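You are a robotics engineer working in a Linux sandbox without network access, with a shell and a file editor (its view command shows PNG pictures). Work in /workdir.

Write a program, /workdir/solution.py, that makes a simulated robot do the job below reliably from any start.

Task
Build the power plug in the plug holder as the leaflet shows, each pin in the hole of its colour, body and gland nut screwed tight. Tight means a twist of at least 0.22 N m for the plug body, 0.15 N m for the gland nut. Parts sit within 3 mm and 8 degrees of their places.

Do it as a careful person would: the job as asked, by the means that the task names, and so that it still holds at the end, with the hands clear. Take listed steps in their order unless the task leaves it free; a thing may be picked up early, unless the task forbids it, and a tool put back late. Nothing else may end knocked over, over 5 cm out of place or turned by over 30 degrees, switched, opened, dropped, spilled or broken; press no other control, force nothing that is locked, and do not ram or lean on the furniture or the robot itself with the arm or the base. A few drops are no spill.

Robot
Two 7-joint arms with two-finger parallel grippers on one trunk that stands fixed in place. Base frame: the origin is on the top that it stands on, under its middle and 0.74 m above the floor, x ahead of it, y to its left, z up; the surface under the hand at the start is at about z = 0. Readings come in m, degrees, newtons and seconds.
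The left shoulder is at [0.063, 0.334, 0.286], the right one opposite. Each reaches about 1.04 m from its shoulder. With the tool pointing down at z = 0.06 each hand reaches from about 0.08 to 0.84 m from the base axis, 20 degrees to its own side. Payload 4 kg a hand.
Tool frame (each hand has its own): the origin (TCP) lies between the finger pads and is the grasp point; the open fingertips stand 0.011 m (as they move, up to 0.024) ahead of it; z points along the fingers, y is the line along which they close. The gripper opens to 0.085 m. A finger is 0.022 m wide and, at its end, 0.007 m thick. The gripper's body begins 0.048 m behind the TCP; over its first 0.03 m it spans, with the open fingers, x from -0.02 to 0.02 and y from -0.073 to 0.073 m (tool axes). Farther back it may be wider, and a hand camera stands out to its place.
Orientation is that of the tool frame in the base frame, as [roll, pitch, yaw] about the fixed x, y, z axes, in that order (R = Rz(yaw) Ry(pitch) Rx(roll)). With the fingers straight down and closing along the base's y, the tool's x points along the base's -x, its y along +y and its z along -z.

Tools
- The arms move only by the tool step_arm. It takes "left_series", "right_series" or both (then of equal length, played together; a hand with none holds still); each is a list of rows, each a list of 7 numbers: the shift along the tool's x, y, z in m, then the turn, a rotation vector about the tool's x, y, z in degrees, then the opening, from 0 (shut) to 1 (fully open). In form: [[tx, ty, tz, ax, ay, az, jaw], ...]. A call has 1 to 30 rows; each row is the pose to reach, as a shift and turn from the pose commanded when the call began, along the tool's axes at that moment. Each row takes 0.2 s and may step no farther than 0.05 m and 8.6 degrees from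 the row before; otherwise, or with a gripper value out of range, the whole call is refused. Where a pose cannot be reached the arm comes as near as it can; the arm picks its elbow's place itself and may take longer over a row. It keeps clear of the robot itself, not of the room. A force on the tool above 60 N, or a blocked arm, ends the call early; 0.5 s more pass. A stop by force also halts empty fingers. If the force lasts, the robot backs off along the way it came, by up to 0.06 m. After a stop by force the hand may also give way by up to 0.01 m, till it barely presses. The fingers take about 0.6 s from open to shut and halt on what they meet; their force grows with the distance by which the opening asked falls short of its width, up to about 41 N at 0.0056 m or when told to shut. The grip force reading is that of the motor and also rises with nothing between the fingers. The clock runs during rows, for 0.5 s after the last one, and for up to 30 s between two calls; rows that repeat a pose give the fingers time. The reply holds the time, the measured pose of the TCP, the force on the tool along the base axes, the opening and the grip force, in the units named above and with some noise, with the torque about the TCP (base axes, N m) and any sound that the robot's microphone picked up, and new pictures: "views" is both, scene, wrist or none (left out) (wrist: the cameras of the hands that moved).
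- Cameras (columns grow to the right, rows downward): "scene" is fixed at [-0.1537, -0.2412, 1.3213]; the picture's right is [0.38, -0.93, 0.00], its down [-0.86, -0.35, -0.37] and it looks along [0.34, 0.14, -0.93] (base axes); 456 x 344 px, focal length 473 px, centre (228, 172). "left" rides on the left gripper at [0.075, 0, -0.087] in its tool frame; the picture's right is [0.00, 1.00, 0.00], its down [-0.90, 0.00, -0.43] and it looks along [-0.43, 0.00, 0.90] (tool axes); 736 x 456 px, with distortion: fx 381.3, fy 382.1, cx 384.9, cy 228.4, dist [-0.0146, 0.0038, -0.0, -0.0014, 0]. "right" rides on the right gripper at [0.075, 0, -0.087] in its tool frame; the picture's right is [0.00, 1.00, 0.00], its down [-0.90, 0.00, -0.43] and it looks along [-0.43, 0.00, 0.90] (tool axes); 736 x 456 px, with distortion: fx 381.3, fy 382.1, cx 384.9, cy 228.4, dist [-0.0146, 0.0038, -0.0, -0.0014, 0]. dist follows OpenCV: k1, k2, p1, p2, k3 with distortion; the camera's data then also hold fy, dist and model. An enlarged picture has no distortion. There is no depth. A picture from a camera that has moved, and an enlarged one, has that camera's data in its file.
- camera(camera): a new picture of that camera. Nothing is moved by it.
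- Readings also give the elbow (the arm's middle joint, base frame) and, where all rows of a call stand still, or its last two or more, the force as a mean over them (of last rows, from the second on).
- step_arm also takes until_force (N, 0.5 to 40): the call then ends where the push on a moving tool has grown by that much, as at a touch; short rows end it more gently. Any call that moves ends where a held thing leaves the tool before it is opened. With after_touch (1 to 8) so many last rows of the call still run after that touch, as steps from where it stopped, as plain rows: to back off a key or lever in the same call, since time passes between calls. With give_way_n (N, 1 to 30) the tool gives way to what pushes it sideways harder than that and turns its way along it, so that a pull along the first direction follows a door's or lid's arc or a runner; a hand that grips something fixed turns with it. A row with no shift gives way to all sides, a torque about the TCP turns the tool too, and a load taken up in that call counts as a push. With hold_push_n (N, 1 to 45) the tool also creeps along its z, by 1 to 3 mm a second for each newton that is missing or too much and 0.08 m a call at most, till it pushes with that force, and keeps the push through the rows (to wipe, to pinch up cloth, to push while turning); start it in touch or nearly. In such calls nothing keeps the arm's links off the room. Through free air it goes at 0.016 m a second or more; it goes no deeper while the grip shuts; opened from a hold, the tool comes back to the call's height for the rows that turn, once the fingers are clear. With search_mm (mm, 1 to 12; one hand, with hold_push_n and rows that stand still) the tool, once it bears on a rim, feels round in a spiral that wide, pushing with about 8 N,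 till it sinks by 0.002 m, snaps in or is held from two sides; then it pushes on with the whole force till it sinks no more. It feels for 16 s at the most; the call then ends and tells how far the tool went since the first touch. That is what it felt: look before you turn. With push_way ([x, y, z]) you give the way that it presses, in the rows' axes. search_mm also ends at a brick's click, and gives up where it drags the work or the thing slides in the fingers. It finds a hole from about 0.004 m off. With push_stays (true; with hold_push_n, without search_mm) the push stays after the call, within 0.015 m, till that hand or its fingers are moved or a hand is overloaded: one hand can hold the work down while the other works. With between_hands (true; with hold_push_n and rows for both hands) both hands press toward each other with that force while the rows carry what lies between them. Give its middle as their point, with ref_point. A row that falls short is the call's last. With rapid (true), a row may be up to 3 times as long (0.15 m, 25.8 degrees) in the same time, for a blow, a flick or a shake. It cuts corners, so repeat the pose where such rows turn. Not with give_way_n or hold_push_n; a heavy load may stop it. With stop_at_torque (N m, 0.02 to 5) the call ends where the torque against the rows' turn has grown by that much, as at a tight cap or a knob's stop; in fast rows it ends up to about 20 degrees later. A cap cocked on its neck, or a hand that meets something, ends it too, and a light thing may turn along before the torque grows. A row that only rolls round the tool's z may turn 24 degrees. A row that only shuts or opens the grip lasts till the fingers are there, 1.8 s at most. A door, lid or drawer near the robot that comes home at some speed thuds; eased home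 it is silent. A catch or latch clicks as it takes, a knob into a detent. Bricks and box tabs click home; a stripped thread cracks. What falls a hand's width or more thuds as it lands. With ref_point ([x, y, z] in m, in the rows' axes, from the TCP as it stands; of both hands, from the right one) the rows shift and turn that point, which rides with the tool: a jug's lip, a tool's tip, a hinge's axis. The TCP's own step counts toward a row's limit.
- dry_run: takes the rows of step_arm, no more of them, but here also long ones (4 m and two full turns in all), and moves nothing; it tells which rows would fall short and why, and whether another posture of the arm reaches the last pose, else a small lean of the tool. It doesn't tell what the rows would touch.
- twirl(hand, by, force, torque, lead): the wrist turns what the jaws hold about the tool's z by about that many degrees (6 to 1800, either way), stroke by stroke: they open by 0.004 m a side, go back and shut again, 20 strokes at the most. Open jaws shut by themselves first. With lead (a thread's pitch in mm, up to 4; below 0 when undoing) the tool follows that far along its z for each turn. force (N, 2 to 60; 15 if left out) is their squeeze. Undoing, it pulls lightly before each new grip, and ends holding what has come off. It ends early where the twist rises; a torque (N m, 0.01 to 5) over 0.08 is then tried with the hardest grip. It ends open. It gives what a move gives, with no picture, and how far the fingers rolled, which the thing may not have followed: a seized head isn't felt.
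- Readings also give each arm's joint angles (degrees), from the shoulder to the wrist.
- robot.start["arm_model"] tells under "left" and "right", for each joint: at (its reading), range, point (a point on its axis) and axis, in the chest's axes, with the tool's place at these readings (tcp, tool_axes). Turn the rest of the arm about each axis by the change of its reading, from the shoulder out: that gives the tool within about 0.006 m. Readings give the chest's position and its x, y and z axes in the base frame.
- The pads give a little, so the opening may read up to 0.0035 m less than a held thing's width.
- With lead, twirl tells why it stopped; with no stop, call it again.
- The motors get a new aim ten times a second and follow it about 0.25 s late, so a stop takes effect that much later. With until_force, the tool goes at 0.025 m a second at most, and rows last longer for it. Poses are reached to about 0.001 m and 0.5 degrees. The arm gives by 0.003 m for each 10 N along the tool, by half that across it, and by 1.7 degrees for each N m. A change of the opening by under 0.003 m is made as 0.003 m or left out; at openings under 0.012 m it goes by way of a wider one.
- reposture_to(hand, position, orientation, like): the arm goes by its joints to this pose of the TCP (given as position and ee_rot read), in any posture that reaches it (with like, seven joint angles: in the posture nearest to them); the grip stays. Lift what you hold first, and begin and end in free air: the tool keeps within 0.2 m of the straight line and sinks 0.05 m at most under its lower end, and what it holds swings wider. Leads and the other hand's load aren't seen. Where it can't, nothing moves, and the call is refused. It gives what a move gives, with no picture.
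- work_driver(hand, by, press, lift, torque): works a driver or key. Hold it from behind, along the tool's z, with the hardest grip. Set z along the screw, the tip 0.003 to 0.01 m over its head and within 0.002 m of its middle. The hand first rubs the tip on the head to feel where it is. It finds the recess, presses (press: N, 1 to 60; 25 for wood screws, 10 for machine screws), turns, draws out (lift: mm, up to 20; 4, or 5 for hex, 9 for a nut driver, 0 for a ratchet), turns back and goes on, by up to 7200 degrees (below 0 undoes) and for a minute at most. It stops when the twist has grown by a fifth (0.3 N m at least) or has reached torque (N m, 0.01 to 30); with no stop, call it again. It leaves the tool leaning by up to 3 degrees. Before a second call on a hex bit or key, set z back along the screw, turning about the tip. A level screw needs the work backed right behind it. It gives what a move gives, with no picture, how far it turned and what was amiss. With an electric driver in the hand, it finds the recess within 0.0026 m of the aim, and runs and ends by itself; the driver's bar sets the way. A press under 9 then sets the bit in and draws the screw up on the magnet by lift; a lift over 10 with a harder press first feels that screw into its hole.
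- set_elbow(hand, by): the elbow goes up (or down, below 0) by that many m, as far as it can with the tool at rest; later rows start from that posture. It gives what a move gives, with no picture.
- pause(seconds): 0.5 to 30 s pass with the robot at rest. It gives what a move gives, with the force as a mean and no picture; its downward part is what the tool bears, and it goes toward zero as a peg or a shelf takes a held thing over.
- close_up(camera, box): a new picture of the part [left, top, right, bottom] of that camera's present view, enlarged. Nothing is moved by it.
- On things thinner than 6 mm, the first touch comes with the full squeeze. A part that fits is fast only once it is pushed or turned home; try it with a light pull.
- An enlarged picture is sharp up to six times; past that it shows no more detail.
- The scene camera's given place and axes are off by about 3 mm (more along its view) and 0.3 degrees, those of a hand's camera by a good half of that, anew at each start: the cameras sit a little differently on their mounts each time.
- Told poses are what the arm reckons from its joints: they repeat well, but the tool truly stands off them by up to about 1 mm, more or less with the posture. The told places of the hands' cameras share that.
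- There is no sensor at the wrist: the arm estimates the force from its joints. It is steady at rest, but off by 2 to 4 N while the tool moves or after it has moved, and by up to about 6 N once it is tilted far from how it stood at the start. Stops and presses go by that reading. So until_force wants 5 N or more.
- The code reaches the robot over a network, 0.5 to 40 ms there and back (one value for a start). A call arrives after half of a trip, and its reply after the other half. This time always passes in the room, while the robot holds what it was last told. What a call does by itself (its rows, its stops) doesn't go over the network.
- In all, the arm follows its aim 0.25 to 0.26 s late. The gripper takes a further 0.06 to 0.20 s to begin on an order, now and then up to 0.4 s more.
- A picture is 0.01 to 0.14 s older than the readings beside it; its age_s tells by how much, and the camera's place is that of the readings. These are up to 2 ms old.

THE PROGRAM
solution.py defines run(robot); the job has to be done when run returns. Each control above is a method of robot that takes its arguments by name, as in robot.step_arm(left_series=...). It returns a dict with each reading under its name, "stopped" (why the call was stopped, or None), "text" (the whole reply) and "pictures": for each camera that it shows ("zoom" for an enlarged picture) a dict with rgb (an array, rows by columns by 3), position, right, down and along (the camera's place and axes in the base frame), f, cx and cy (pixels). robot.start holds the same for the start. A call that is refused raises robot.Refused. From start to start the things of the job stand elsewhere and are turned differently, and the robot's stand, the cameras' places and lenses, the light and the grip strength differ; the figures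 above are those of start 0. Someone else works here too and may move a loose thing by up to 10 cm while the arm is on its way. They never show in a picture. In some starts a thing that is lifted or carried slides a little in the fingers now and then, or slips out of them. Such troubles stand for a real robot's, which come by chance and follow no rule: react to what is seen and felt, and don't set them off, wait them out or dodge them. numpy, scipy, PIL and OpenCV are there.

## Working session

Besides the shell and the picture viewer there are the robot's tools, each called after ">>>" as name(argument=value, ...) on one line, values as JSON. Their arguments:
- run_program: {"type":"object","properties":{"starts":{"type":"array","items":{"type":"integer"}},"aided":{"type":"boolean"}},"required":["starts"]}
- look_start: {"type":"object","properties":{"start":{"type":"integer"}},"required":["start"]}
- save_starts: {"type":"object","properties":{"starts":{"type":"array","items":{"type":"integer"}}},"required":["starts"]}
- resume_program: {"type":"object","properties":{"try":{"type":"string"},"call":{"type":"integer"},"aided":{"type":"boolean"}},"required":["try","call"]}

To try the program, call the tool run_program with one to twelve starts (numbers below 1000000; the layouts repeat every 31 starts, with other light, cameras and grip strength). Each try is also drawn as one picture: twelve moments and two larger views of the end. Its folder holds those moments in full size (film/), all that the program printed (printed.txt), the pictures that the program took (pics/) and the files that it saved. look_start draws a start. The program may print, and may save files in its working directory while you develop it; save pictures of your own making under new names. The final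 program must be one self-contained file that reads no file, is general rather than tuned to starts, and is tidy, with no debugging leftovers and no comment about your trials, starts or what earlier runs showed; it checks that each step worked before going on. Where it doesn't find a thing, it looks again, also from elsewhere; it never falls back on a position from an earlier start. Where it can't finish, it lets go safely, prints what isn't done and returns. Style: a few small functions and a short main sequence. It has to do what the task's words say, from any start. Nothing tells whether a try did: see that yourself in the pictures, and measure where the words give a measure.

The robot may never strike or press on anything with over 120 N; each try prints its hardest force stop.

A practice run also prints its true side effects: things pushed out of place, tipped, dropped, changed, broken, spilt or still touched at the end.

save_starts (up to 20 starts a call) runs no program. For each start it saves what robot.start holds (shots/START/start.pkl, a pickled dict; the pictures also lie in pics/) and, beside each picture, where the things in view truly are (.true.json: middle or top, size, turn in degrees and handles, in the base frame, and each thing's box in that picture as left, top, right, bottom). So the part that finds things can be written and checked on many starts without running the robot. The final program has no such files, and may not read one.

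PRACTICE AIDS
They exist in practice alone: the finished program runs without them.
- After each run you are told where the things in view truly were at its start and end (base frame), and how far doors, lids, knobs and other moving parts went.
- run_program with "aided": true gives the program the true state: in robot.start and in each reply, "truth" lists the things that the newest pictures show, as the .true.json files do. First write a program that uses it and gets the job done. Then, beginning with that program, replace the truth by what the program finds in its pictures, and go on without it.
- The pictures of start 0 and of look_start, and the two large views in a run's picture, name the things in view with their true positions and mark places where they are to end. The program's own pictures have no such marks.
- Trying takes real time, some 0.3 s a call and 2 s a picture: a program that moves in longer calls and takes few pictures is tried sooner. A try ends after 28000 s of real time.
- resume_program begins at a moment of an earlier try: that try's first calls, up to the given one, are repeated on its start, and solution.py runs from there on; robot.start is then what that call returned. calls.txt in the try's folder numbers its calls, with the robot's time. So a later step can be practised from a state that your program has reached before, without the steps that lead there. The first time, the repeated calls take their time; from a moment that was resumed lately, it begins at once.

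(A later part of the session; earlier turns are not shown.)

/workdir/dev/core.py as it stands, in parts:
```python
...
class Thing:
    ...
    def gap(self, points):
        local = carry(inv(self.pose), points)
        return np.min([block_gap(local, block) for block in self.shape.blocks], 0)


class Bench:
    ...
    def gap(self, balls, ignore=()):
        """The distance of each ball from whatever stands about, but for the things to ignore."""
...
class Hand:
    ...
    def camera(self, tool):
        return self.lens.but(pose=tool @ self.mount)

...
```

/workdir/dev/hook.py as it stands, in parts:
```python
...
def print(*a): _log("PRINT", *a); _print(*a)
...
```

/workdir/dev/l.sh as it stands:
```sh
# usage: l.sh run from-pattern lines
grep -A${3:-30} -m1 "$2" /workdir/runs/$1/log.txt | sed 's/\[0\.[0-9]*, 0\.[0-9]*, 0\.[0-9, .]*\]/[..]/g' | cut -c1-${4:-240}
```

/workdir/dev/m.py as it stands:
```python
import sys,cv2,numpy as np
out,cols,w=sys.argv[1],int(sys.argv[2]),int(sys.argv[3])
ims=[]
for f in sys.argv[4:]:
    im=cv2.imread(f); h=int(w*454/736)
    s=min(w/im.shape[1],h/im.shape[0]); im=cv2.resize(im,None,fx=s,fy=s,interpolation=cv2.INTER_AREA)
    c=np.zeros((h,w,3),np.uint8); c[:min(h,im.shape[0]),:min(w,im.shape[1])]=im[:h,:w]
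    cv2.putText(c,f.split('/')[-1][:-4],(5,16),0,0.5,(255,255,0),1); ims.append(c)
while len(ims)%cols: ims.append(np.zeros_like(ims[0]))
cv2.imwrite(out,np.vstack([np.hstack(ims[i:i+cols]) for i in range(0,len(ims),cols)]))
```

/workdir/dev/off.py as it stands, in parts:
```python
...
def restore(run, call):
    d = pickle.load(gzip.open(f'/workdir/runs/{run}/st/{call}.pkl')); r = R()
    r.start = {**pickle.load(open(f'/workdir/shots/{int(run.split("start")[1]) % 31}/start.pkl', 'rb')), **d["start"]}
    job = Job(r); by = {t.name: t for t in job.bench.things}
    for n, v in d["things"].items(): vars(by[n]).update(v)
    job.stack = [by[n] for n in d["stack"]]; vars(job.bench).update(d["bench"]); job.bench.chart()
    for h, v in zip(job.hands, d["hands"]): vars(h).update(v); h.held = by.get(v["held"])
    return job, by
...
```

>>> run_program(starts=[138,139,140,141,142,143,144,145,146,147,148,149], aided=true)

```text
start 138: the program ran to its end; ended at 913 s after 496 calls; force stops 0; side effects: none; picture: runs/069_start138/film.png
truly, at the start (base frame, m): plug shell middle [0.413, 0.315, 0.032], turned 48.0 degrees; contact carrier middle [0.22, 0.405, 0.015], turned -132.0 degrees; green contact pin middle [0.28, -0.298, 0.049], turned -90.0 degrees; brown contact pin middle [0.28, -0.184, 0.048], turned -90.0 degrees; black contact pin middle [0.28, -0.336, 0.048], turned -90.0 degrees; grey contact pin middle [0.28, -0.222, 0.048], turned -90.0 degrees; blue contact pin middle [0.28, -0.26, 0.048], turned -90.0 degrees; pin retainer middle [0.215, -0.034, 0.006], turned 146.0 degrees; sealing ring middle [0.442, 0.0, 0.004], turned 1.0 degrees; clamping cage middle [0.108, -0.055, 0.012], turned 150.0 degrees; cable grommet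 middle [0.38, -0.291, 0.013], turned -89.0 degrees; plug body middle [0.114, 0.048, 0.03], turned -175.0 degrees; gland nut middle [0.336, -0.436, 0.017], turned 84.0 degrees; leaflet middle [0.634, -0.001, 0.133], turned -103.0 degrees; parts carton middle [0.655, -0.39, 0.075], turned -92.0 degrees; parts carton middle [0.655, 0.41, 0.075], turned -87.0 degrees
truly, at the end (base frame, m): plug shell middle [0.288, 0.075, 0.042], turned -89.0 degrees; contact carrier middle [0.288, 0.074, 0.069], turned -92.0 degrees; green contact pin middle [0.274, 0.075, 0.062], turned -76.0 degrees; brown contact pin middle [0.284, 0.06, 0.063], turned -31.0 degrees; black contact pin middle [0.301, 0.065, 0.063], turned 0.0 degrees; grey contact pin middle [0.302, 0.083, 0.063], turned -31.0 degrees; blue contact pin middle [0.285, 0.088, 0.063], turned -74.0 degrees; pin retainer middle [0.289, 0.074, 0.092], turned -164.0 degrees; sealing ring middle [0.289, 0.075, 0.061], turned -7.0 degrees; clamping cage middle [0.289, 0.075, 0.141], turned -134.0 degrees; cable grommet middle [0.289, 0.075, 0.149], turned -80.0 degrees; plug body middle [0.29, 0.075, 0.104], turned -65.0 degrees; gland nut middle [0.29, 0.075, 0.15], turned 20.0 degrees

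start 139: the program ran to its end; ended at 962 s after 510 calls; force stops 0; side effects: none; picture: runs/069_start139/film.png
truly, at the start (base frame, m): plug shell middle [0.13, 0.115, 0.032], turned -93.0 degrees; contact carrier middle [0.197, 0.646, 0.015], turned 46.0 degrees; green contact pin middle [0.23, -0.148, 0.049], turned -90.0 degrees; brown contact pin middle [0.23, -0.034, 0.048], turned -90.0 degrees; black contact pin middle [0.23, -0.186, 0.048], turned -90.0 degrees; grey contact pin middle [0.23, -0.072, 0.048], turned -90.0 degrees; blue contact pin middle [0.23, -0.11, 0.048], turned -90.0 degrees; pin retainer middle [0.363, 0.453, 0.006], turned -9.0 degrees; sealing ring middle [0.36, 0.149, 0.004], turned -170.0 degrees; clamping cage middle [0.189, -0.147, 0.012], turned 16.0 degrees; cable grommet middle [0.397, 0.216, 0.013], turned 98.0 degrees; plug body middle [0.34, 0.35, 0.03], turned 121.0 degrees; gland nut middle [0.264, 0.074, 0.017], turned 86.0 degrees; parts carton middle [0.605, -0.24, 0.075], turned -92.0 degrees; leaflet middle [0.609, 0.162, 0.133], turned -90.0 degrees
truly, at the end (base frame, m): plug shell middle [0.238, 0.225, 0.042], turned -91.0 degrees; contact carrier middle [0.239, 0.225, 0.069], turned -90.0 degrees; pin retainer middle [0.24, 0.225, 0.092], turned -163.0 degrees; sealing ring middle [0.24, 0.225, 0.061], turned -173.0 degrees; cable grommet middle [0.239, 0.224, 0.149], turned 3.0 degrees; plug body middle [0.24, 0.225, 0.104], turned 48.0 degrees; gland nut middle [0.24, 0.225, 0.15], turned -57.0 degrees

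start 140: the program ran to its end; ended at 897 s after 492 calls; force stops 0; side effects: none; picture: runs/069_start140/film.png
truly, at the start (base frame, m): plug shell middle [0.283, 0.234, 0.032], turned 33.0 degrees; contact carrier middle [0.177, 0.073, 0.015], turned 75.0 degrees; green contact pin middle [0.28, -0.298, 0.049], turned -90.0 degrees; brown contact pin middle [0.28, -0.184, 0.048], turned -90.0 degrees; black contact pin middle [0.28, -0.336, 0.048], turned -90.0 degrees; grey contact pin middle [0.28, -0.222, 0.048], turned -90.0 degrees; blue contact pin middle [0.28, -0.26, 0.048], turned -90.0 degrees; pin retainer middle [0.047, 0.163, 0.006], turned 109.0 degrees; sealing ring middle [0.375, 0.125, 0.004], turned 126.0 degrees; clamping cage middle [0.156, -0.049, 0.012], turned 47.0 degrees; cable grommet middle [0.355, -0.226, 0.013], turned 161.0 degrees; plug body middle [0.408, 0.229, 0.03], turned 132.0 degrees; gland nut middle [0.155, -0.284, 0.017], turned 64.0 degrees; leaflet middle [0.613, 0.024, 0.133], turned -95.0 degrees; parts carton middle [0.655, -0.39, 0.075], turned -92.0 degrees; parts carton middle [0.655, 0.41, 0.075], turned -87.0 degrees
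truly, at the end (base frame, m): plug shell middle [0.289, 0.075, 0.042], turned -92.0 degrees; sealing ring middle [0.291, 0.075, 0.061], turned 141.0 degrees; clamping cage middle [0.291, 0.074, 0.141], turned 130.0 degrees; cable grommet middle [0.291, 0.074, 0.149], turned 178.0 degrees; plug body middle [0.29, 0.075, 0.104], turned -58.0 degrees; gland nut middle [0.29, 0.075, 0.15], turned -42.0 degrees
Trying again: the nut slipped out of the fingers.

start 141: the program ran to its end; ended at 867 s after 473 calls; force stops 0; side effects: none; picture: runs/069_start141/film.png
truly, at the start (base frame, m): plug shell middle [0.257, 0.193, 0.032], turned -11.0 degrees; contact carrier middle [0.394, 0.113, 0.015], turned -58.0 degrees; green contact pin middle [0.28, -0.298, 0.049], turned -90.0 degrees; brown contact pin middle [0.28, -0.184, 0.048], turned -90.0 degrees; black contact pin middle [0.28, -0.336, 0.048], turned -90.0 degrees; grey contact pin middle [0.28, -0.222, 0.048], turned -90.0 degrees; blue contact pin middle [0.28, -0.26, 0.048], turned -90.0 degrees; pin retainer middle [0.2, -0.019, 0.006], turned 153.0 degrees; sealing ring middle [0.24, 0.326, 0.004], turned 51.0 degrees; clamping cage middle [0.39, -0.219, 0.012], turned -149.0 degrees; cable grommet middle [0.405, -0.273, 0.013], turned 141.0 degrees; plug body middle [0.469, -0.03, 0.03], turned 87.0 degrees; gland nut middle [0.249, -0.107, 0.017], turned 99.0 degrees; parts carton middle [0.655, -0.39, 0.075], turned -92.0 degrees; leaflet middle [0.658, 0.007, 0.133], turned -89.0 degrees
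truly, at the end (base frame, m): plug shell middle [0.288, 0.074, 0.042], turned -90.0 degrees; contact carrier middle [0.288, 0.075, 0.069], turned -91.0 degrees; sealing ring middle [0.29, 0.074, 0.061], turned 46.0 degrees; cable grommet middle [0.29, 0.074, 0.149], turned 148.0 degrees; plug body middle [0.29, 0.074, 0.104], turned 49.0 degrees; gland nut middle [0.29, 0.074, 0.15], turned -68.0 degrees

start 142: the program ran to its end; ended at 906 s after 483 calls; force stops 0; side effects: none; picture: runs/069_start142/film.png
truly, at the start (base frame, m): plug shell middle [0.183, 0.32, 0.032], turned -85.0 degrees; contact carrier middle [0.263, 0.017, 0.015], turned -165.0 degrees; green contact pin middle [0.23, -0.248, 0.049], turned -90.0 degrees; black contact pin middle [0.23, -0.286, 0.048], turned -90.0 degrees; grey contact pin middle [0.23, -0.172, 0.048], turned -90.0 degrees; blue contact pin middle [0.23, -0.21, 0.048], turned -90.0 degrees; pin retainer middle [0.375, 0.321, 0.006], turned 62.0 degrees; sealing ring middle [0.29, 0.524, 0.004], turned -68.0 degrees; clamping cage middle [0.049, -0.142, 0.012], turned 125.0 degrees; cable grommet middle [0.472, 0.091, 0.013], turned 100.0 degrees; plug body middle [0.387, 0.2, 0.03], turned 91.0 degrees; gland nut middle [0.074, 0.08, 0.017], turned -108.0 degrees; leaflet middle [0.605, 0.059, 0.133], turned -88.0 degrees; parts carton middle [0.605, -0.34, 0.075], turned -92.0 degrees; parts carton middle [0.605, 0.46, 0.075], turned -87.0 degrees
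truly, at the end (base frame, m): plug shell middle [0.238, 0.125, 0.042], turned -91.0 degrees; pin retainer middle [0.239, 0.125, 0.092], turned -18.0 degrees; sealing ring middle [0.24, 0.124, 0.061], turned -150.0 degrees; cable grommet middle [0.239, 0.125, 0.149], turned 136.0 degrees; plug body middle [0.24, 0.125, 0.104], turned 4.0 degrees; gland nut middle [0.24, 0.125, 0.15], turned 32.0 degrees

start 143: the program ran to its end; ended at 1013 s after 538 calls; force stops 0; side effects: none; picture: runs/069_start143/film.png
truly, at the start (base frame, m): plug shell middle [0.214, 0.144, 0.032], turned -167.0 degrees; contact carrier middle [0.335, 0.064, 0.015], turned 130.0 degrees; green contact pin middle [0.23, -0.348, 0.049], turned -90.0 degrees; black contact pin middle [0.23, -0.386, 0.048], turned -90.0 degrees; pin retainer middle [0.277, 0.25, 0.006], turned -165.0 degrees; sealing ring middle [0.129, -0.059, 0.004], turned 172.0 degrees; clamping cage middle [0.304, -0.397, 0.012], turned 122.0 degrees; cable grommet middle [0.289, -0.136, 0.013], turned -70.0 degrees; plug body middle [0.087, 0.088, 0.03], turned 180.0 degrees; gland nut middle [0.149, -0.165, 0.017], turned -15.0 degrees; leaflet middle [0.527, -0.057, 0.133], turned -100.0 degrees; parts carton middle [0.605, -0.44, 0.075], turned -92.0 degrees
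truly, at the end (base frame, m): plug shell middle [0.238, 0.025, 0.042], turned -92.0 degrees; contact carrier middle [0.239, 0.025, 0.069], turned -92.0 degrees; green contact pin middle [0.225, 0.025, 0.062], turned -58.0 degrees; brown contact pin middle [0.235, 0.01, 0.063], turned -78.0 degrees; black contact pin middle [0.252, 0.015, 0.063], turned -166.0 degrees; grey contact pin middle [0.253, 0.033, 0.063], turned -94.0 degrees; blue contact pin middle [0.236, 0.039, 0.063], turned -50.0 degrees; pin retainer middle [0.24, 0.025, 0.092], turned -164.0 degrees; sealing ring middle [0.24, 0.025, 0.061], turned -176.0 degrees; cable grommet middle [0.241, 0.024, 0.149], turned -72.0 degrees; plug body middle [0.24, 0.024, 0.104], turned -72.0 degrees; gland nut middle [0.24, 0.024, 0.15], turned 175.0 degrees
Trying again: the carrier slipped out of the fingers.

start 144: the program ran to its end; ended at 871 s after 463 calls; force stops 0; side effects: none; picture: runs/069_start144/film.png
truly, at the start (base frame, m): plug shell middle [0.119, 0.084, 0.032], turned -4.0 degrees; contact carrier middle [0.358, 0.13, 0.015], turned 55.0 degrees; green contact pin middle [0.23, -0.248, 0.049], turned -90.0 degrees; brown contact pin middle [0.23, -0.134, 0.048], turned -90.0 degrees; black contact pin middle [0.23, -0.286, 0.048], turned -90.0 degrees; grey contact pin middle [0.23, -0.172, 0.048], turned -90.0 degrees; blue contact pin middle [0.23, -0.21, 0.048], turned -90.0 degrees; pin retainer middle [0.39, 0.36, 0.006], turned -56.0 degrees; sealing ring middle [0.335, -0.096, 0.004], turned -72.0 degrees; clamping cage middle [0.274, -0.249, 0.012], turned -109.0 degrees; cable grommet middle [0.145, 0.01, 0.013], turned 106.0 degrees;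 plug body middle [0.196, 0.279, 0.03], turned 68.0 degrees; gland nut middle [0.282, 0.018, 0.017], turned -61.0 degrees; leaflet middle [0.536, 0.069, 0.133], turned -99.0 degrees; parts carton middle [0.605, -0.34, 0.075], turned -92.0 degrees
truly, at the end (base frame, m): plug shell middle [0.238, 0.125, 0.042], turned -90.0 degrees; contact carrier middle [0.239, 0.125, 0.069], turned -91.0 degrees; pin retainer middle [0.24, 0.125, 0.092], turned -91.0 degrees; sealing ring middle [0.24, 0.125, 0.061], turned -68.0 degrees; cable grommet middle [0.241, 0.125, 0.149], turned 113.0 degrees; plug body middle [0.24, 0.125, 0.104], turned -132.0 degrees; gland nut middle [0.24, 0.125, 0.15], turned 107.0 degrees

start 145: the program ran to its end; ended at 1054 s after 548 calls; force stops 0; side effects: none; picture: runs/069_start145/film.png
truly, at the start (base frame, m): plug shell middle [0.242, 0.075, 0.032], turned 2.0 degrees; contact carrier middle [0.242, 0.341, 0.015], turned 83.0 degrees; black contact pin middle [0.23, -0.186, 0.048], turned -90.0 degrees; blue contact pin middle [0.23, -0.11, 0.048], turned -90.0 degrees; pin retainer middle [0.17, 0.471, 0.006], turned -115.0 degrees; sealing ring middle [0.348, 0.523, 0.004], turned -136.0 degrees; clamping cage middle [0.049, -0.129, 0.012], turned 93.0 degrees; cable grommet middle [0.346, -0.212, 0.013], turned -8.0 degrees; plug body middle [0.057, 0.479, 0.03], turned -101.0 degrees; gland nut middle [0.258, -0.272, 0.017], turned 17.0 degrees; leaflet middle [0.509, 0.176, 0.133], turned -99.0 degrees; parts carton middle [0.605, -0.24, 0.075], turned -92.0 degrees
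truly, at the end (base frame, m): plug shell middle [0.238, 0.225, 0.042], turned -90.0 degrees; blue contact pin middle [0.235, 0.239, 0.063], turned -42.0 degrees; pin retainer middle [0.24, 0.225, 0.092], turned 126.0 degrees; sealing ring middle [0.24, 0.225, 0.061], turned 142.0 degrees; clamping cage middle [0.24, 0.225, 0.141], turned 137.0 degrees; cable grommet middle [0.24, 0.225, 0.149], turned -59.0 degrees; plug body middle [0.24, 0.225, 0.104], turned -94.0 degrees; gland nut middle [0.24, 0.225, 0.15], turned -99.0 degrees
Trying again: the shell slipped out of the fingers.
Trying again: the grommet slipped out of the fingers.

start 146: the program ran to its end; ended at 944 s after 508 calls; force stops 0; side effects: none; picture: runs/069_start146/film.png
truly, at the start (base frame, m): plug shell middle [0.371, 0.238, 0.032], turned 114.0 degrees; contact carrier middle [0.181, 0.306, 0.015], turned 173.0 degrees; pin retainer middle [0.197, 0.426, 0.006], turned 84.0 degrees; sealing ring middle [0.211, -0.025, 0.004], turned -76.0 degrees; cable grommet middle [0.19, -0.128, 0.013], turned 20.0 degrees; plug body middle [0.378, 0.387, 0.03], turned -143.0 degrees; gland nut middle [0.362, 0.019, 0.017], turned 73.0 degrees; parts carton middle [0.605, 0.46, 0.075], turned -87.0 degrees; leaflet middle [0.556, 0.072, 0.133], turned -92.0 degrees; parts carton middle [0.605, -0.34, 0.075], turned -92.0 degrees
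truly, at the end (base frame, m): plug shell middle [0.239, 0.125, 0.042], turned -91.0 degrees; contact carrier middle [0.239, 0.125, 0.069], turned -91.0 degrees; pin retainer middle [0.24, 0.125, 0.092], turned 53.0 degrees; sealing ring middle [0.24, 0.124, 0.061], turned -126.0 degrees; clamping cage middle [0.24, 0.125, 0.141], turned -160.0 degrees; cable grommet middle [0.241, 0.125, 0.149], turned 72.0 degrees; plug body middle [0.24, 0.125, 0.104], turned -73.0 degrees; gland nut middle [0.24, 0.125, 0.15], turned -173.0 degrees
Trying again: the retainer slipped out of the fingers.

start 147: the program ran to its end; ended at 859 s after 466 calls; force stops 0; side effects: none; picture: runs/069_start147/film.png
truly, at the start (base frame, m): plug shell middle [0.163, 0.042, 0.032], turned 123.0 degrees; contact carrier middle [0.412, 0.211, 0.015], turned 33.0 degrees; green contact pin middle [0.28, -0.298, 0.049], turned -90.0 degrees; brown contact pin middle [0.28, -0.184, 0.048], turned -90.0 degrees; black contact pin middle [0.28, -0.336, 0.048], turned -90.0 degrees; grey contact pin middle [0.28, -0.222, 0.048], turned -90.0 degrees; blue contact pin middle [0.28, -0.26, 0.048], turned -90.0 degrees; pin retainer middle [0.452, 0.433, 0.006], turned -115.0 degrees; sealing ring middle [0.374, 0.103, 0.004], turned -133.0 degrees; clamping cage middle [0.08, -0.092, 0.012], turned 31.0 degrees; cable grommet middle [0.408, -0.09, 0.013], turned 34.0 degrees; plug body middle [0.329, 0.323, 0.03], turned 101.0 degrees; gland nut middle [0.118, -0.155, 0.017], turned -112.0 degrees; leaflet middle [0.607, 0.004, 0.133], turned -89.0 degrees; parts carton middle [0.655, -0.39, 0.075], turned -92.0 degrees
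truly, at the end (base frame, m): plug shell middle [0.289, 0.074, 0.042], turned -89.0 degrees; contact carrier middle [0.289, 0.075, 0.069], turned -90.0 degrees; green contact pin middle [0.274, 0.075, 0.062], turned -100.0 degrees; brown contact pin middle [0.285, 0.06, 0.063], turned -30.0 degrees; black contact pin middle [0.302, 0.066, 0.063], turned 0.0 degrees; grey contact pin middle [0.302, 0.083, 0.063], turned -90.0 degrees; blue contact pin middle [0.285, 0.089, 0.063], turned -76.0 degrees; pin retainer middle [0.29, 0.075, 0.092], turned -162.0 degrees; sealing ring middle [0.29, 0.074, 0.061], turned 159.0 degrees; clamping cage middle [0.29, 0.074, 0.141], turned 86.0 degrees; cable grommet middle [0.29, 0.075, 0.149], turned 29.0 degrees; plug body middle [0.29, 0.074, 0.104], turned 34.0 degrees; gland nut middle [0.29, 0.074, 0.15], turned 90.0 degrees

start 148: the program ran to its end; ended at 403 s after 226 calls; force stops 0; side effects: none; picture: runs/069_start148/film.png
truly, at the start (base frame, m): plug shell middle [0.074, 0.599, 0.032], turned -14.0 degrees; contact carrier middle [0.318, 0.133, 0.015], turned -52.0 degrees; pin retainer middle [0.342, 0.41, 0.006], turned -173.0 degrees; clamping cage middle [0.186, 0.114, 0.012], turned 151.0 degrees; cable grommet middle [0.244, -0.02, 0.013], turned -6.0 degrees; plug body middle [0.335, 0.578, 0.03], turned -42.0 degrees; gland nut middle [0.017, -0.089, 0.017], turned 83.0 degrees; leaflet middle [0.518, 0.213, 0.133], turned -94.0 degrees; parts carton middle [0.555, 0.61, 0.075], turned -87.0 degrees; parts carton middle [0.555, -0.19, 0.075], turned -92.0 degrees
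truly, at the end (base frame, m): plug shell middle [0.189, 0.275, 0.042], turned -91.0 degrees; contact carrier middle [0.19, 0.276, 0.069], turned -91.0 degrees; green contact pin middle [0.176, 0.276, 0.062], turned 165.0 degrees; brown contact pin middle [0.186, 0.261, 0.063], turned 165.0 degrees; black contact pin middle [0.303, -0.149, 0.005], turned -51.0 degrees; grey contact pin middle [0.18, -0.022, 0.048], turned -90.0 degrees; blue contact pin middle [0.18, -0.06, 0.048], turned -90.0 degrees; pin retainer middle [0.342, 0.41, 0.006], turned -173.0 degrees; clamping cage middle [0.186, 0.114, 0.012], turned 151.0 degrees; cable grommet middle [0.244, -0.02, 0.013], turned -6.0 degrees; plug body middle [0.335, 0.578, 0.03], turned -42.0 degrees; gland nut middle [0.017, -0.089, 0.017], turned 83.0 degrees
Trying again: the black pin slipped out of the fingers.
Trying again: the black pin slipped out of the fingers.
Trying again: there is no room to set the black pin down.
Trying again: there is no room to set the black pin down.
Trying again: there is no room to set the black pin down.
Trying again: there is no room to set the black pin down.
Trying again: there is no room to set the black pin down.
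Trying again: there is no room to set the black pin down.
Not done: black pin, grey pin, blue pin, retainer, ring, body, cage, grommet, nut, because there is no room to set the black pin down.
While the left hand withdrew: there is no room to set the black pin down.

start 149: the program ran to its end; ended at 970 s after 517 calls; force stops 0; side effects: none; picture: runs/069_start149/film.png
truly, at the start (base frame, m): plug shell middle [0.141, 0.053, 0.032], turned -92.0 degrees; contact carrier middle [0.129, 0.19, 0.015], turned -9.0 degrees; green contact pin middle [0.23, -0.248, 0.049], turned -90.0 degrees; black contact pin middle [0.23, -0.286, 0.048], turned -90.0 degrees; grey contact pin middle [0.23, -0.172, 0.048], turned -90.0 degrees; pin retainer middle [0.265, 0.422, 0.006], turned -109.0 degrees; sealing ring middle [0.26, 0.33, 0.004], turned 98.0 degrees; clamping cage middle [0.454, -0.206, 0.012], turned -56.0 degrees; cable grommet middle [0.398, 0.069, 0.013], turned -162.0 degrees; plug body middle [0.438, 0.408, 0.03], turned 87.0 degrees; gland nut middle [0.415, -0.006, 0.017], turned 91.0 degrees; leaflet middle [0.57, 0.07, 0.133], turned -87.0 degrees; parts carton middle [0.605, -0.34, 0.075], turned -92.0 degrees; parts carton middle [0.605, 0.46, 0.075], turned -87.0 degrees
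truly, at the end (base frame, m): plug shell middle [0.239, 0.125, 0.042], turned -90.0 degrees; sealing ring middle [0.241, 0.124, 0.061], turned 109.0 degrees; clamping cage middle [0.24, 0.125, 0.141], turned -56.0 degrees; cable grommet middle [0.24, 0.124, 0.149], turned 179.0 degrees; plug body middle [0.24, 0.125, 0.104], turned 47.0 degrees; gland nut middle [0.24, 0.125, 0.15], turned -142.0 degrees
Trying again: the fingers missed the cage.
Trying again: the fingers missed the cage.
```

```bash
cd /workdir; python3 dev/s2.py 069 | cut -c1-330
```

```text
== runs/069_start138
== runs/069_start139
== runs/069_start140
   nut ... SLIP #424 S1<166 -66 17 t0> ... put ck+ ck+
== runs/069_start141
== runs/069_start142
== runs/069_start143
   carrier .... SLIP #83 S1<386 28 15 t0> .... put ck+
== runs/069_start144
== runs/069_start145
   shell .... SLIP #54 S1<177 131 32 t0> .... put ck+
   grommet ... SLIP #453 S1<331 -47 13 t0> ... put ck+
== runs/069_start146
   retainer ... SLIP #233 S1<302 284 6 t0> .... put ck+
== runs/069_start147
== runs/069_start148
   black pin .. SLIP #154 S1<109 -15 5 t86> . S1 draw S1<86 -118 5 t87> ... SLIP #196 SLIP #196 S1<301 -150 5 t86> ..... FAIL  there is no room to set the black pin down. put
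== runs/069_start149
   cage ... miss S1<454 -206 12 t0> ... miss S1 ... put ck+
```

```bash
cd /workdir; sh dev/l.sh 069_start148 "STATE build_in black" 62 215; echo; sh dev/l.sh 069_start149 "STATE build_in cage" 36 215
```

```text
 242.9 #142 STATE build_in black pin
 242.9 #142 plan black pin right lean 15 yaw -150 cost 0.14 at [ 178.73 -135.26   97.5 ] [2.1s]
 248.9 #143    travel right glide  6.0s [ 49.  10.  -1. 120.  -6.  64. -17.] off [-0. -0.  0. -0.]
 251.4 #146 sight black pin True o41 [0.82] [-0.2 -1.3 -0.1  0.   0.  -0. ] [ 179.  -136.1   46.7] yaw -0.3 tilt 0 true [ 180. -136.   48.] yaw -180 tilt 0 [0.1s]
 253.6 #149 sight black pin True o42 [0.81] [ 0.  -0.2  0.2  0.  -0.   0. ] [ 179.  -136.3   46.9] yaw -0.3 tilt 0 true [ 180. -136.   48.] yaw -180 tilt 0 [0.1s]
 261.9 #154    step_arm STOP stopped in row 9 (right hand): the held thing left the tool [2.2 0.2 0.1] z 0.1437 []
 261.9 #154    travel right glide  2.4s [ 69.  21.  -4. 117. -12.  50. -51.] off [-3. -4.  3. 34.]
 261.9 #154 PRINT Trying again: the black pin slipped out of the fingers.
 261.9 #154 STATE find_again black pin
 266.3 #156    travel right glide  4.4s [ 81. -11. -19. 106.  19.  73. -64.] off [-18. -14.  -4.   5.]
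 267.4 #158 search 1 black pin [111. -16.   7.] tilt 90; true [109. -15.   5.] yaw 119 tilt 86  [[1.4, 0.5, -1.3], [1.0, -0.6, -2.1]] [0.5s]
 267.4 #158 STATE inspect black pin
 272.3 #159    travel right glide  4.9s [ 74.  20.  -4. 125.   2.  36. -80.] off [-7. -8.  5. -5.]
 273.3 #161 sight black pin True o44 [..] [-1.2 -0.5  0.2 -0.8 -4.6 -0. ] [110.6 -15.4   7.8] yaw 108.6 tilt 88 true [109. -15.   5.] yaw 119 tilt 86 [1.0s]
 273.3 #161 plan black pin None [0.1s]
 277.3 #162    travel right glide  4.0s [ 85. -13. -17. 107.  19.  74. -66.] off [-15. -11.  -3.   4.]
 278.4 #164 search 1   [[1.4, 0.5, -1.3], [0.9, -0.6, -2.0]] [0.2s]
 278.4 #164 plan black pin None [0.1s]
 278.4 #164 STATE draw black pin
 303.5 #171    travel left JOINTS  25.1s [ 66.  26.  -0. 117. -12.  50. 152.] off [-3. -4.  2. -3.]
 315.8 #176 draw black pin from [111. -15.   8.] left lean -15 yaw -30 cost -0.18 at [  99.51 -111.97   27.09] [5.1s]
 315.8 #176 STATE find_again black pin
 323.7 #179    travel left glide  7.9s [120.  -9.  11. 104.  26.  76. -73.] off [16. 13.  2. -3.]
 324.7 #181 search 1 black pin [  89. -117.    7.] tilt 90; true [  86. -118.    5.] yaw 130 tilt 87  [[1.4, 0.5, -1.3], [0.9, -0.6, -2.0]] [0.5s]
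 324.7 #181 STATE inspect black pin
 329.5 #182    travel left glide  4.8s [ 97.  32.  20. 102. -14.  48. -71.] off [ 11.  16. -11.  10.]
 330.5 #184 sight black pin True o47 [..] [-0.5  1.   0.8  2.9 -3.  -0. ] [  87.7 -117.     7.2] yaw 117.1 tilt 87 true [  86. -118.    5.] yaw 130 tilt 87 [1.3s]
 330.5 #184 plan black pin left lean 0 yaw -243 cost 1.03 at [ 101.19 -143.23   25.2 ] [3.4s]
 337.3 #185    travel left glide  6.8s [ 87.  33.   3.  96.  -2.  51. -20.] off [ 6.  9. -6.  5.]
 339.1 #188 sight black pin True o48 [0.5] [-0.3  0.6 -2.5  0.1 -3.4 -0. ] [  88.3 -119.5    7.3] yaw 117.1 tilt 84 true [  86. -118.    5.] yaw 130 tilt 87 [0.1s]
 341.2 #191 sight black pin True o49 [0.7] [ 0.7  0.4  1.5  0.2  4.5 -0. ] [  87.2 -118.3    6.8] yaw 116.9 tilt 88 true [  86. -118.    5.] yaw 130 tilt 87 [0.1s]
 351.1 #196    step_arm STOP stopped in row 17 (left hand): the held thing left the tool [ 1.3 -1.2 -0.1] z 0.057 []
 351.1 #196    travel left glide  4.5s [ 77.  46.  33.  94. -28.  49. -83.] off [ 24.  33. -32.  33.]
 351.1 #196 set_down TROUBLE the black pin slipped out of the fingers 
 351.1 #196 PRINT Trying again: the black pin slipped out of the fingers.
 351.1 #196 STATE find_again black pin
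 356.0 #198    travel left glide  4.9s [ 96.  16.  34.  80.  14.  75. -65.] off [ 25.  34. -10.   9.]
 357.0 #200 search 1 black pin [ 303. -146.    7.] tilt 90; true [ 301. -150.    5.] yaw -139 tilt 86  [[1.4, 0.5, -1.3], [0.9, -0.6, -2.0]] [0.5s]
 357.0 #200 STATE inspect black pin
 360.8 #201    travel left glide  3.8s [ 75.  43.  24.  82. -19.  59. -46.] off [ 14.  24. -19.  15.]
 361.9 #203 sight black pin True o51 [..] [-0.7  1.6  1.5 -5.9 -5.4  0. ] [ 303.3 -150.    15.2] yaw -147.7 tilt 99 true [ 301. -150.    5.] yaw -139 tilt 86 [1.2s]
 365.4 #204    travel left glide  3.5s [67. 43.  8. 78. -6. 60.  2.] off [ 1.  2. -1.  1.]
 366.4 #206 sight black pin True o52 [..] [-0.1 -0.9  0.9 -1.  -0.9 -0. ] [ 302.1 -149.8    6.8] yaw -145.9 tilt 89 true [ 301. -150.    5.] yaw -139 tilt 86 [1.2s]
 371.5 #207    travel left glide  5.1s [ 84.  44.  39.  87. -30.  60. -97.] off [ 19.  34. -26.  21.]
 372.6 #209 sight black pin True o53 [..] [ 0.5 -2.9  0.  -2.7 -5.1  0. ] [ 300.7 -147.5    8.7] yaw -143.9 tilt 90 true [ 301. -150.    5.] yaw -139 tilt 86 [1.1s]
 372.6 #209 plan black pin left lean -15 yaw -144 cost 1.00 at [ 324.9  -129.79   27.22] [4.4s]
 379.5 #210    travel left glide  6.9s [ 92.  47.  40.  81. -15.  63. -90.] off [ 23.  42. -33.  25.]
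 381.2 #213 sight black pin True o54 [0.62] [-0.9  0.9 -0.7  0.7 -4.6  0. ] [ 301.8 -147.8    9.6] yaw -144.5 tilt 86 true [ 301. -150.    5.] yaw -139 tilt 86 [0.1s]
 383.3 #216 sight black pin True o55 [0.55] [-0.   0.1 -1.6 -0.   0.5 -0. ] [ 303.1 -147.     9.5] yaw -144.5 tilt 86 true [ 301. -150.    5.] yaw -139 tilt 86 [0.1s]
 388.8 #220 set_down TROUBLE there is no room to set the black pin down 
 388.8 #220 PRINT Trying again: there is no room to set the black pin down.
 388.8 #220 set_down TROUBLE there is no room to set the black pin down 
 388.8 #220 PRINT Trying again: there is no room to set the black pin down.
 388.8 #220 set_down TROUBLE there is no room to set the black pin down 
 388.8 #220 PRINT Trying again: there is no room to set the black pin down.
 388.8 #220 set_down TROUBLE there is no room to set the black pin down 
 388.8 #220 PRINT Trying again: there is no room to set the black pin down.
 388.8 #220 set_down TROUBLE there is no room to set the black pin down 
 388.8 #220 PRINT Trying again: there is no room to set the black pin down.
 388.8 #220 set_down TROUBLE there is no room to set the black pin down 
 388.8 #220 PRINT Trying again: there is no room to set the black pin down.
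 388.8 #220 set_down TROUBLE there is no room to set the black pin down 
 388.8 #220 PRINT Not done: black pin, grey pin, blue pin, retainer, ring, body, cage, grommet, nut, because there is no room to set the black pin down.

 632.3 #360 STATE build_in cage
 632.3 #360 STATE inspect cage
 640.9 #362    travel left glide  8.6s [  55.   44.   13.   80.  -24.   46. -131.] off [ 15.  26. -27.  19.]
 641.9 #364 sight cage True o95 [0.56] [-0.5 -1.3 -0.4  0.   0.1  0. ] [ 453.6 -207.    11.6] yaw 5.7 tilt 0 true [ 454. -206.   12.] yaw -146 tilt 0 [0.1s]
 641.9 #364 plan cage left lean -0 yaw 21 cost 1.05 at [ 453.68 -207.02   41.24] [0.4s]
 650.8 #366    travel left glide  8.9s [ 44.  61. -32.  42.  28.  82.  94.] off [ -9. -32.  28. -11.]
 652.5 #369 sight cage True o96 [0.51] [ 0.9  1.4 -0.4 -0.1  0.2 -0. ] [ 454.3 -205.6   11.2] yaw 5.7 tilt 0 true [ 454. -206.   12.] yaw -146 tilt 0 [0.1s]
 654.5 #372 sight cage True o97 [0.49] [ 0.2  0.1  0.6 -0.1  0.1  0. ] [ 454.6 -205.5   11.8] yaw 5.7 tilt 0 true [ 454. -206.   12.] yaw -146 tilt 0 [0.1s]
 657.0 #374    step_arm STOP stopped in row 4 (left hand): until_force [-0.5  0.7  2.6] z 0.0664 []
 657.7 #375 PRINT Trying again: the fingers missed the cage.
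 657.7 #375 STATE find_again cage
 669.1 #378    travel left JOINTS  11.4s [ 67.  41.   4.  36.  20.  91. -62.] off [ 1.  2. -2.  1.]
 670.2 #380 search 1 cage [ 453. -205.   12.] tilt 0; true [ 454. -206.   12.] yaw -146 tilt 0  [[-0.9, -0.6, 0.3], [-0.3, 0.4, -0.0]] [0.6s]
 670.2 #380 STATE inspect cage
 675.0 #381    travel left glide  4.8s [  44.   48.   -1.   73.  -15.   52. -116.] off [-4. -9.  8. -5.]
 676.0 #383 sight cage True o99 [..] [ 0.4  1.9  1.4  0.6  0.2 -0. ] [ 453.4 -207.2   10.6] yaw 0.0 tilt 1 true [ 454. -206.   12.] yaw -146 tilt 0 [1.0s]
 676.0 #383 plan cage left lean 0 yaw 15 cost 1.03 at [ 453.3  -207.51   40.28] [0.3s]
 685.8 #385    travel left glide  9.8s [ 43.  63. -38.  41.  34.  84.  98.] off [-10. -37.  32. -13.]
 687.5 #388 sight cage True o100 [0.56] [ 1.3  1.4  0.  -0.9  0.7  0. ] [ 454.7 -205.8   10.7] yaw 0.0 tilt 1 true [ 454. -206.   12.] yaw -146 tilt 0 [0.1s]
 689.6 #391 sight cage True o101 [0.56] [-0.2  0.2  0.7 -0.1  0.1  0. ] [ 454.6 -205.6   11.4] yaw 0.0 tilt 1 true [ 454. -206.   12.] yaw -146 tilt 0 [0.1s]
 692.0 #393    step_arm STOP stopped in row 4 (left hand): until_force [-1.   2.6  0.4] z 0.0664 []
 692.9 #394 PRINT Trying again: the fingers missed the cage.
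 692.9 #394 STATE find_again cage
 705.0 #397    travel left JOINTS  12.1s [ 66.  42.   1.  36.  22.  92. -63.] off [-0. -1.  0. -0.]
 706.0 #399 search 1 cage [ 454. -205.   12.] tilt 0; true [ 454. -206.   12.] yaw -146 tilt 0  [[-0.9, -0.6, 0.3], [-0.3, 0.4, -0.0]] [0.6s]
 706.0 #399 STATE inspect cage
 710.8 #400    travel left glide  4.8s [  43.   48.   -2.   72.  -14.   52. -117.] off [-5. -9.  8. -5.]
 711.8 #402 sight cage True o103 [..] [-0.5  2.2  1.3  0.7  0.2 -0. ] [ 453.3 -207.2   10.7] yaw 0.0 tilt 1 true [ 454. -206.   12.] yaw -146 tilt 0 [1.0s]
 711.8 #402 plan cage left lean 0 yaw 0 cost 1.07 at [ 453.19 -207.54   40.34] [0.7s]
 722.2 #404    travel left glide  10.4s [ 43.  64. -41.  40.  37.  85. 112.] off [-10. -37.  33. -13.]
 723.9 #407 sight cage True o104 [0.53] [ 1.2  1.   0.2 -0.8  0.8 -0. ] [ 454.5 -206.2   10.9] yaw 0.0 tilt 1 true [ 454. -206.   12.] yaw -146 tilt 0 [0.1s]
 726.1 #410 sight cage True o105 [0.49] [-0.1  0.3  0.7  0.1  0.1  0. ] [ 454.4 -205.9   11.6] yaw 0.0 tilt 1 true [ 454. -206.   12.] yaw -146 tilt 0 [0.1s]
 737.2 #416    travel left glide cage 5.9s [ -7.  17. -60. 119.  19.  54. 117.] off [-49. -60.  18. -20.]
 738.2 #418 sight_held cage o106 [..] [-0.9 -0.2  1.1  0.   0.1 -0. ] left lean 0 yaw 0 cost 0.18 at [240.26 124.06 170.99] 0.0281 [0.4s]
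 738.2 #419 sight_stack o107 [0.52] [ 0.   0.3  0.   0.1  0.1 -0.1] [1.3s]
 743.3 #421    let_go cage part at [ -0.5   0.2  -1.4  -0.3   0.4 179.8] [0.2 0.1 3.6]
 746.2 #423 insert o108 [0.59] [-0.  -0.1 -0.   0.   0.  -0. ] [1.8s]
```

```bash
cd /workdir; d=runs/069_start149; ls $d/film | head -20; ls $d/pics | tail -45 | tr '\n' ' '; sed -n 370,376p $d/calls.txt; cat > solution.py <<'E'
import numpy as np
def run(robot):
    robot.camera(camera="scene"); robot.camera(camera="left")
    print(robot.start["text"][:900])
E
```

```text
00_0s.png
01_49s.png
02_86s.png
03_123s.png
04_174s.png
05_246s.png
06_306s.png
07_425s.png
08_593s.png
09_781s.png
10_867s.png
11_970s.png
454_zoom.png 457_zoom.json 457_zoom.png 465_zoom.json 465_zoom.png 466_zoom.json 466_zoom.png 474_zoom.json 474_zoom.png 475_zoom.json 475_zoom.png 478_zoom.json 478_zoom.png 482_zoom.json 482_zoom.png 485_zoom.json 485_zoom.png 492_zoom.json 492_zoom.png 493_zoom.json 493_zoom.png 501_zoom.json 501_zoom.png 502_zoom.json 502_zoom.png 505_zoom.json 505_zoom.png 509_zoom.json 509_zoom.png 512_zoom.json 512_zoom.png 519_zoom.json 519_zoom.png 520_zoom.json 520_zoom.png 527_zoom.json 527_zoom.png 528_zoom.json 528_zoom.png 532_zoom.json 532_zoom.png 566_zoom.json 566_zoom.png 567_zoom.json 567_zoom.png 370 653.5 s step_arm
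371 654.5 s pause
372 654.5 s close_up
373 655.7 s step_arm
374 657.0 s step_arm
375 657.7 s step_arm
376 659.1 s step_arm
```

>>> resume_program(try="069_start149", call=374, aided=true)

```text
start 149: the program ran to its end; ended at 657 s after 2 calls; force stops 0; side effects: pp stock is still touched; picture: runs/070_start149/film.png
truly, at the start (base frame, m): plug shell middle [0.141, 0.053, 0.032], turned -92.0 degrees; contact carrier middle [0.129, 0.19, 0.015], turned -9.0 degrees; green contact pin middle [0.23, -0.248, 0.049], turned -90.0 degrees; black contact pin middle [0.23, -0.286, 0.048], turned -90.0 degrees; grey contact pin middle [0.23, -0.172, 0.048], turned -90.0 degrees; pin retainer middle [0.265, 0.422, 0.006], turned -109.0 degrees; sealing ring middle [0.26, 0.33, 0.004], turned 98.0 degrees; clamping cage middle [0.454, -0.206, 0.012], turned -56.0 degrees; cable grommet middle [0.398, 0.069, 0.013], turned -162.0 degrees; plug body middle [0.438, 0.408, 0.03], turned 87.0 degrees; gland nut middle [0.415, -0.006, 0.017], turned 91.0 degrees; leaflet middle [0.57, 0.07, 0.133], turned -87.0 degrees; parts carton middle [0.605, -0.34, 0.075], turned -92.0 degrees; parts carton middle [0.605, 0.46, 0.075], turned -87.0 degrees
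truly, at the end (base frame, m): plug shell middle [0.238, 0.125, 0.042], turned -91.0 degrees; clamping cage middle [0.454, -0.206, 0.012], turned -56.0 degrees; cable grommet middle [0.398, 0.069, 0.013], turned -162.0 degrees; plug body middle [0.24, 0.125, 0.104], turned 46.0 degrees; gland nut middle [0.415, -0.006, 0.017], turned 91.0 degrees; parts carton middle [0.605, -0.34, 0.075], turned -92.0 degrees; leaflet middle [0.57, 0.07, 0.133], turned -87.0 degrees
time: 657.0
left_position: [0.4558, -0.2069, 0.0662]
left_ee_rot: [-179.4, 0.3, -159.1]
left_ft_force: [-0.5, 0.7, 2.6]
left_torque: [0.06, -0.14, 0.08]
left_opening: 0.044
left_finger_force: 0.0
left_joint angles: [43.2, 64.9, -30.8, 48.4, 29.4, 72.0, 92.1]
left_elbow: [0.341, 0.074, 0.467]
right_position: [0.1561, -0.3037, 0.885]
right_ee_rot: [170.9, -83.5, 13.2]
right_ft_force: [2.2, 1.1, 2.4]
right_torque: [0.01, 0.24, -0.1]
right_opening: 0.0548
right_finger_force: 0.0
right_joint angles: [47.8, -27.0, -43.0, 48.8, 71.9, 108.0, -30.9]
right_elbow: [-0.0661, -0.479, 0.6591]
left joints allow a turn about the tool's z of: [90.0, -300.0]
chest position: [-0.0001, -0.0001, 0.2858]
chest axes: [[1.0, 0.0, 0.0], [0.0, 1.0, 0.0], [0.0, 0.0, 1.0]]
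stopped in row 4 (left hand): the force on the tool changed by as much as was asked; the commanded pose now lies on the row's line, as far along
```

```bash
cd /workdir; ls runs/070_start149/pics runs/070_start149/film; python3 dev/m.py dev/a.png 2 700 runs/070_start149/pics/*scene.png runs/070_start149/pics/*left.png $(ls runs/070_start149/film/*.png | tail -1)
cat > dev/t28.py <<'E'
from off import *
job, by = restore('069_start149', 360); b = job.bench
for y in np.arange(-0.5, 0.1, 0.02):
    pts = np.array([[x, y, 0.12, 0] for x in np.arange(0.3, 0.7, 0.005)]); g = b.gap(pts, b.things); print(f"{y:.2f}: {pts[np.argmax(g < 0), 0]:.3f}", end="  ")
E
cd dev; python3 t28.py
```

```text
runs/070_start149/film:
00_0s.png
01_36s.png
02_81s.png
03_104s.png
04_129s.png
05_165s.png
06_221s.png
07_275s.png
08_341s.png
09_425s.png
10_556s.png
11_657s.png

runs/070_start149/pics:
421_scene.json
421_scene.png
422_left.json
422_left.png
-0.50: 0.525  -0.48: 0.505  -0.46: 0.495  -0.44: 0.495  -0.42: 0.505  -0.40: 0.505  -0.38: 0.505  -0.36: 0.505  -0.34: 0.505  -0.32: 0.505  -0.30: 0.505  -0.28: 0.505  -0.26: 0.505  -0.24: 0.505  -0.22: 0.505  -0.20: 0.505  -0.18: 0.565  -0.16: 0.575  -0.14: 0.555  -0.12: 0.555  -0.10: 0.555  -0.08: 0.555  -0.06: 0.555  -0.04: 0.555  -0.02: 0.545  0.00: 0.545  0.02: 0.545  0.04: 0.545  0.06: 0.545  0.08: 0.545  
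```

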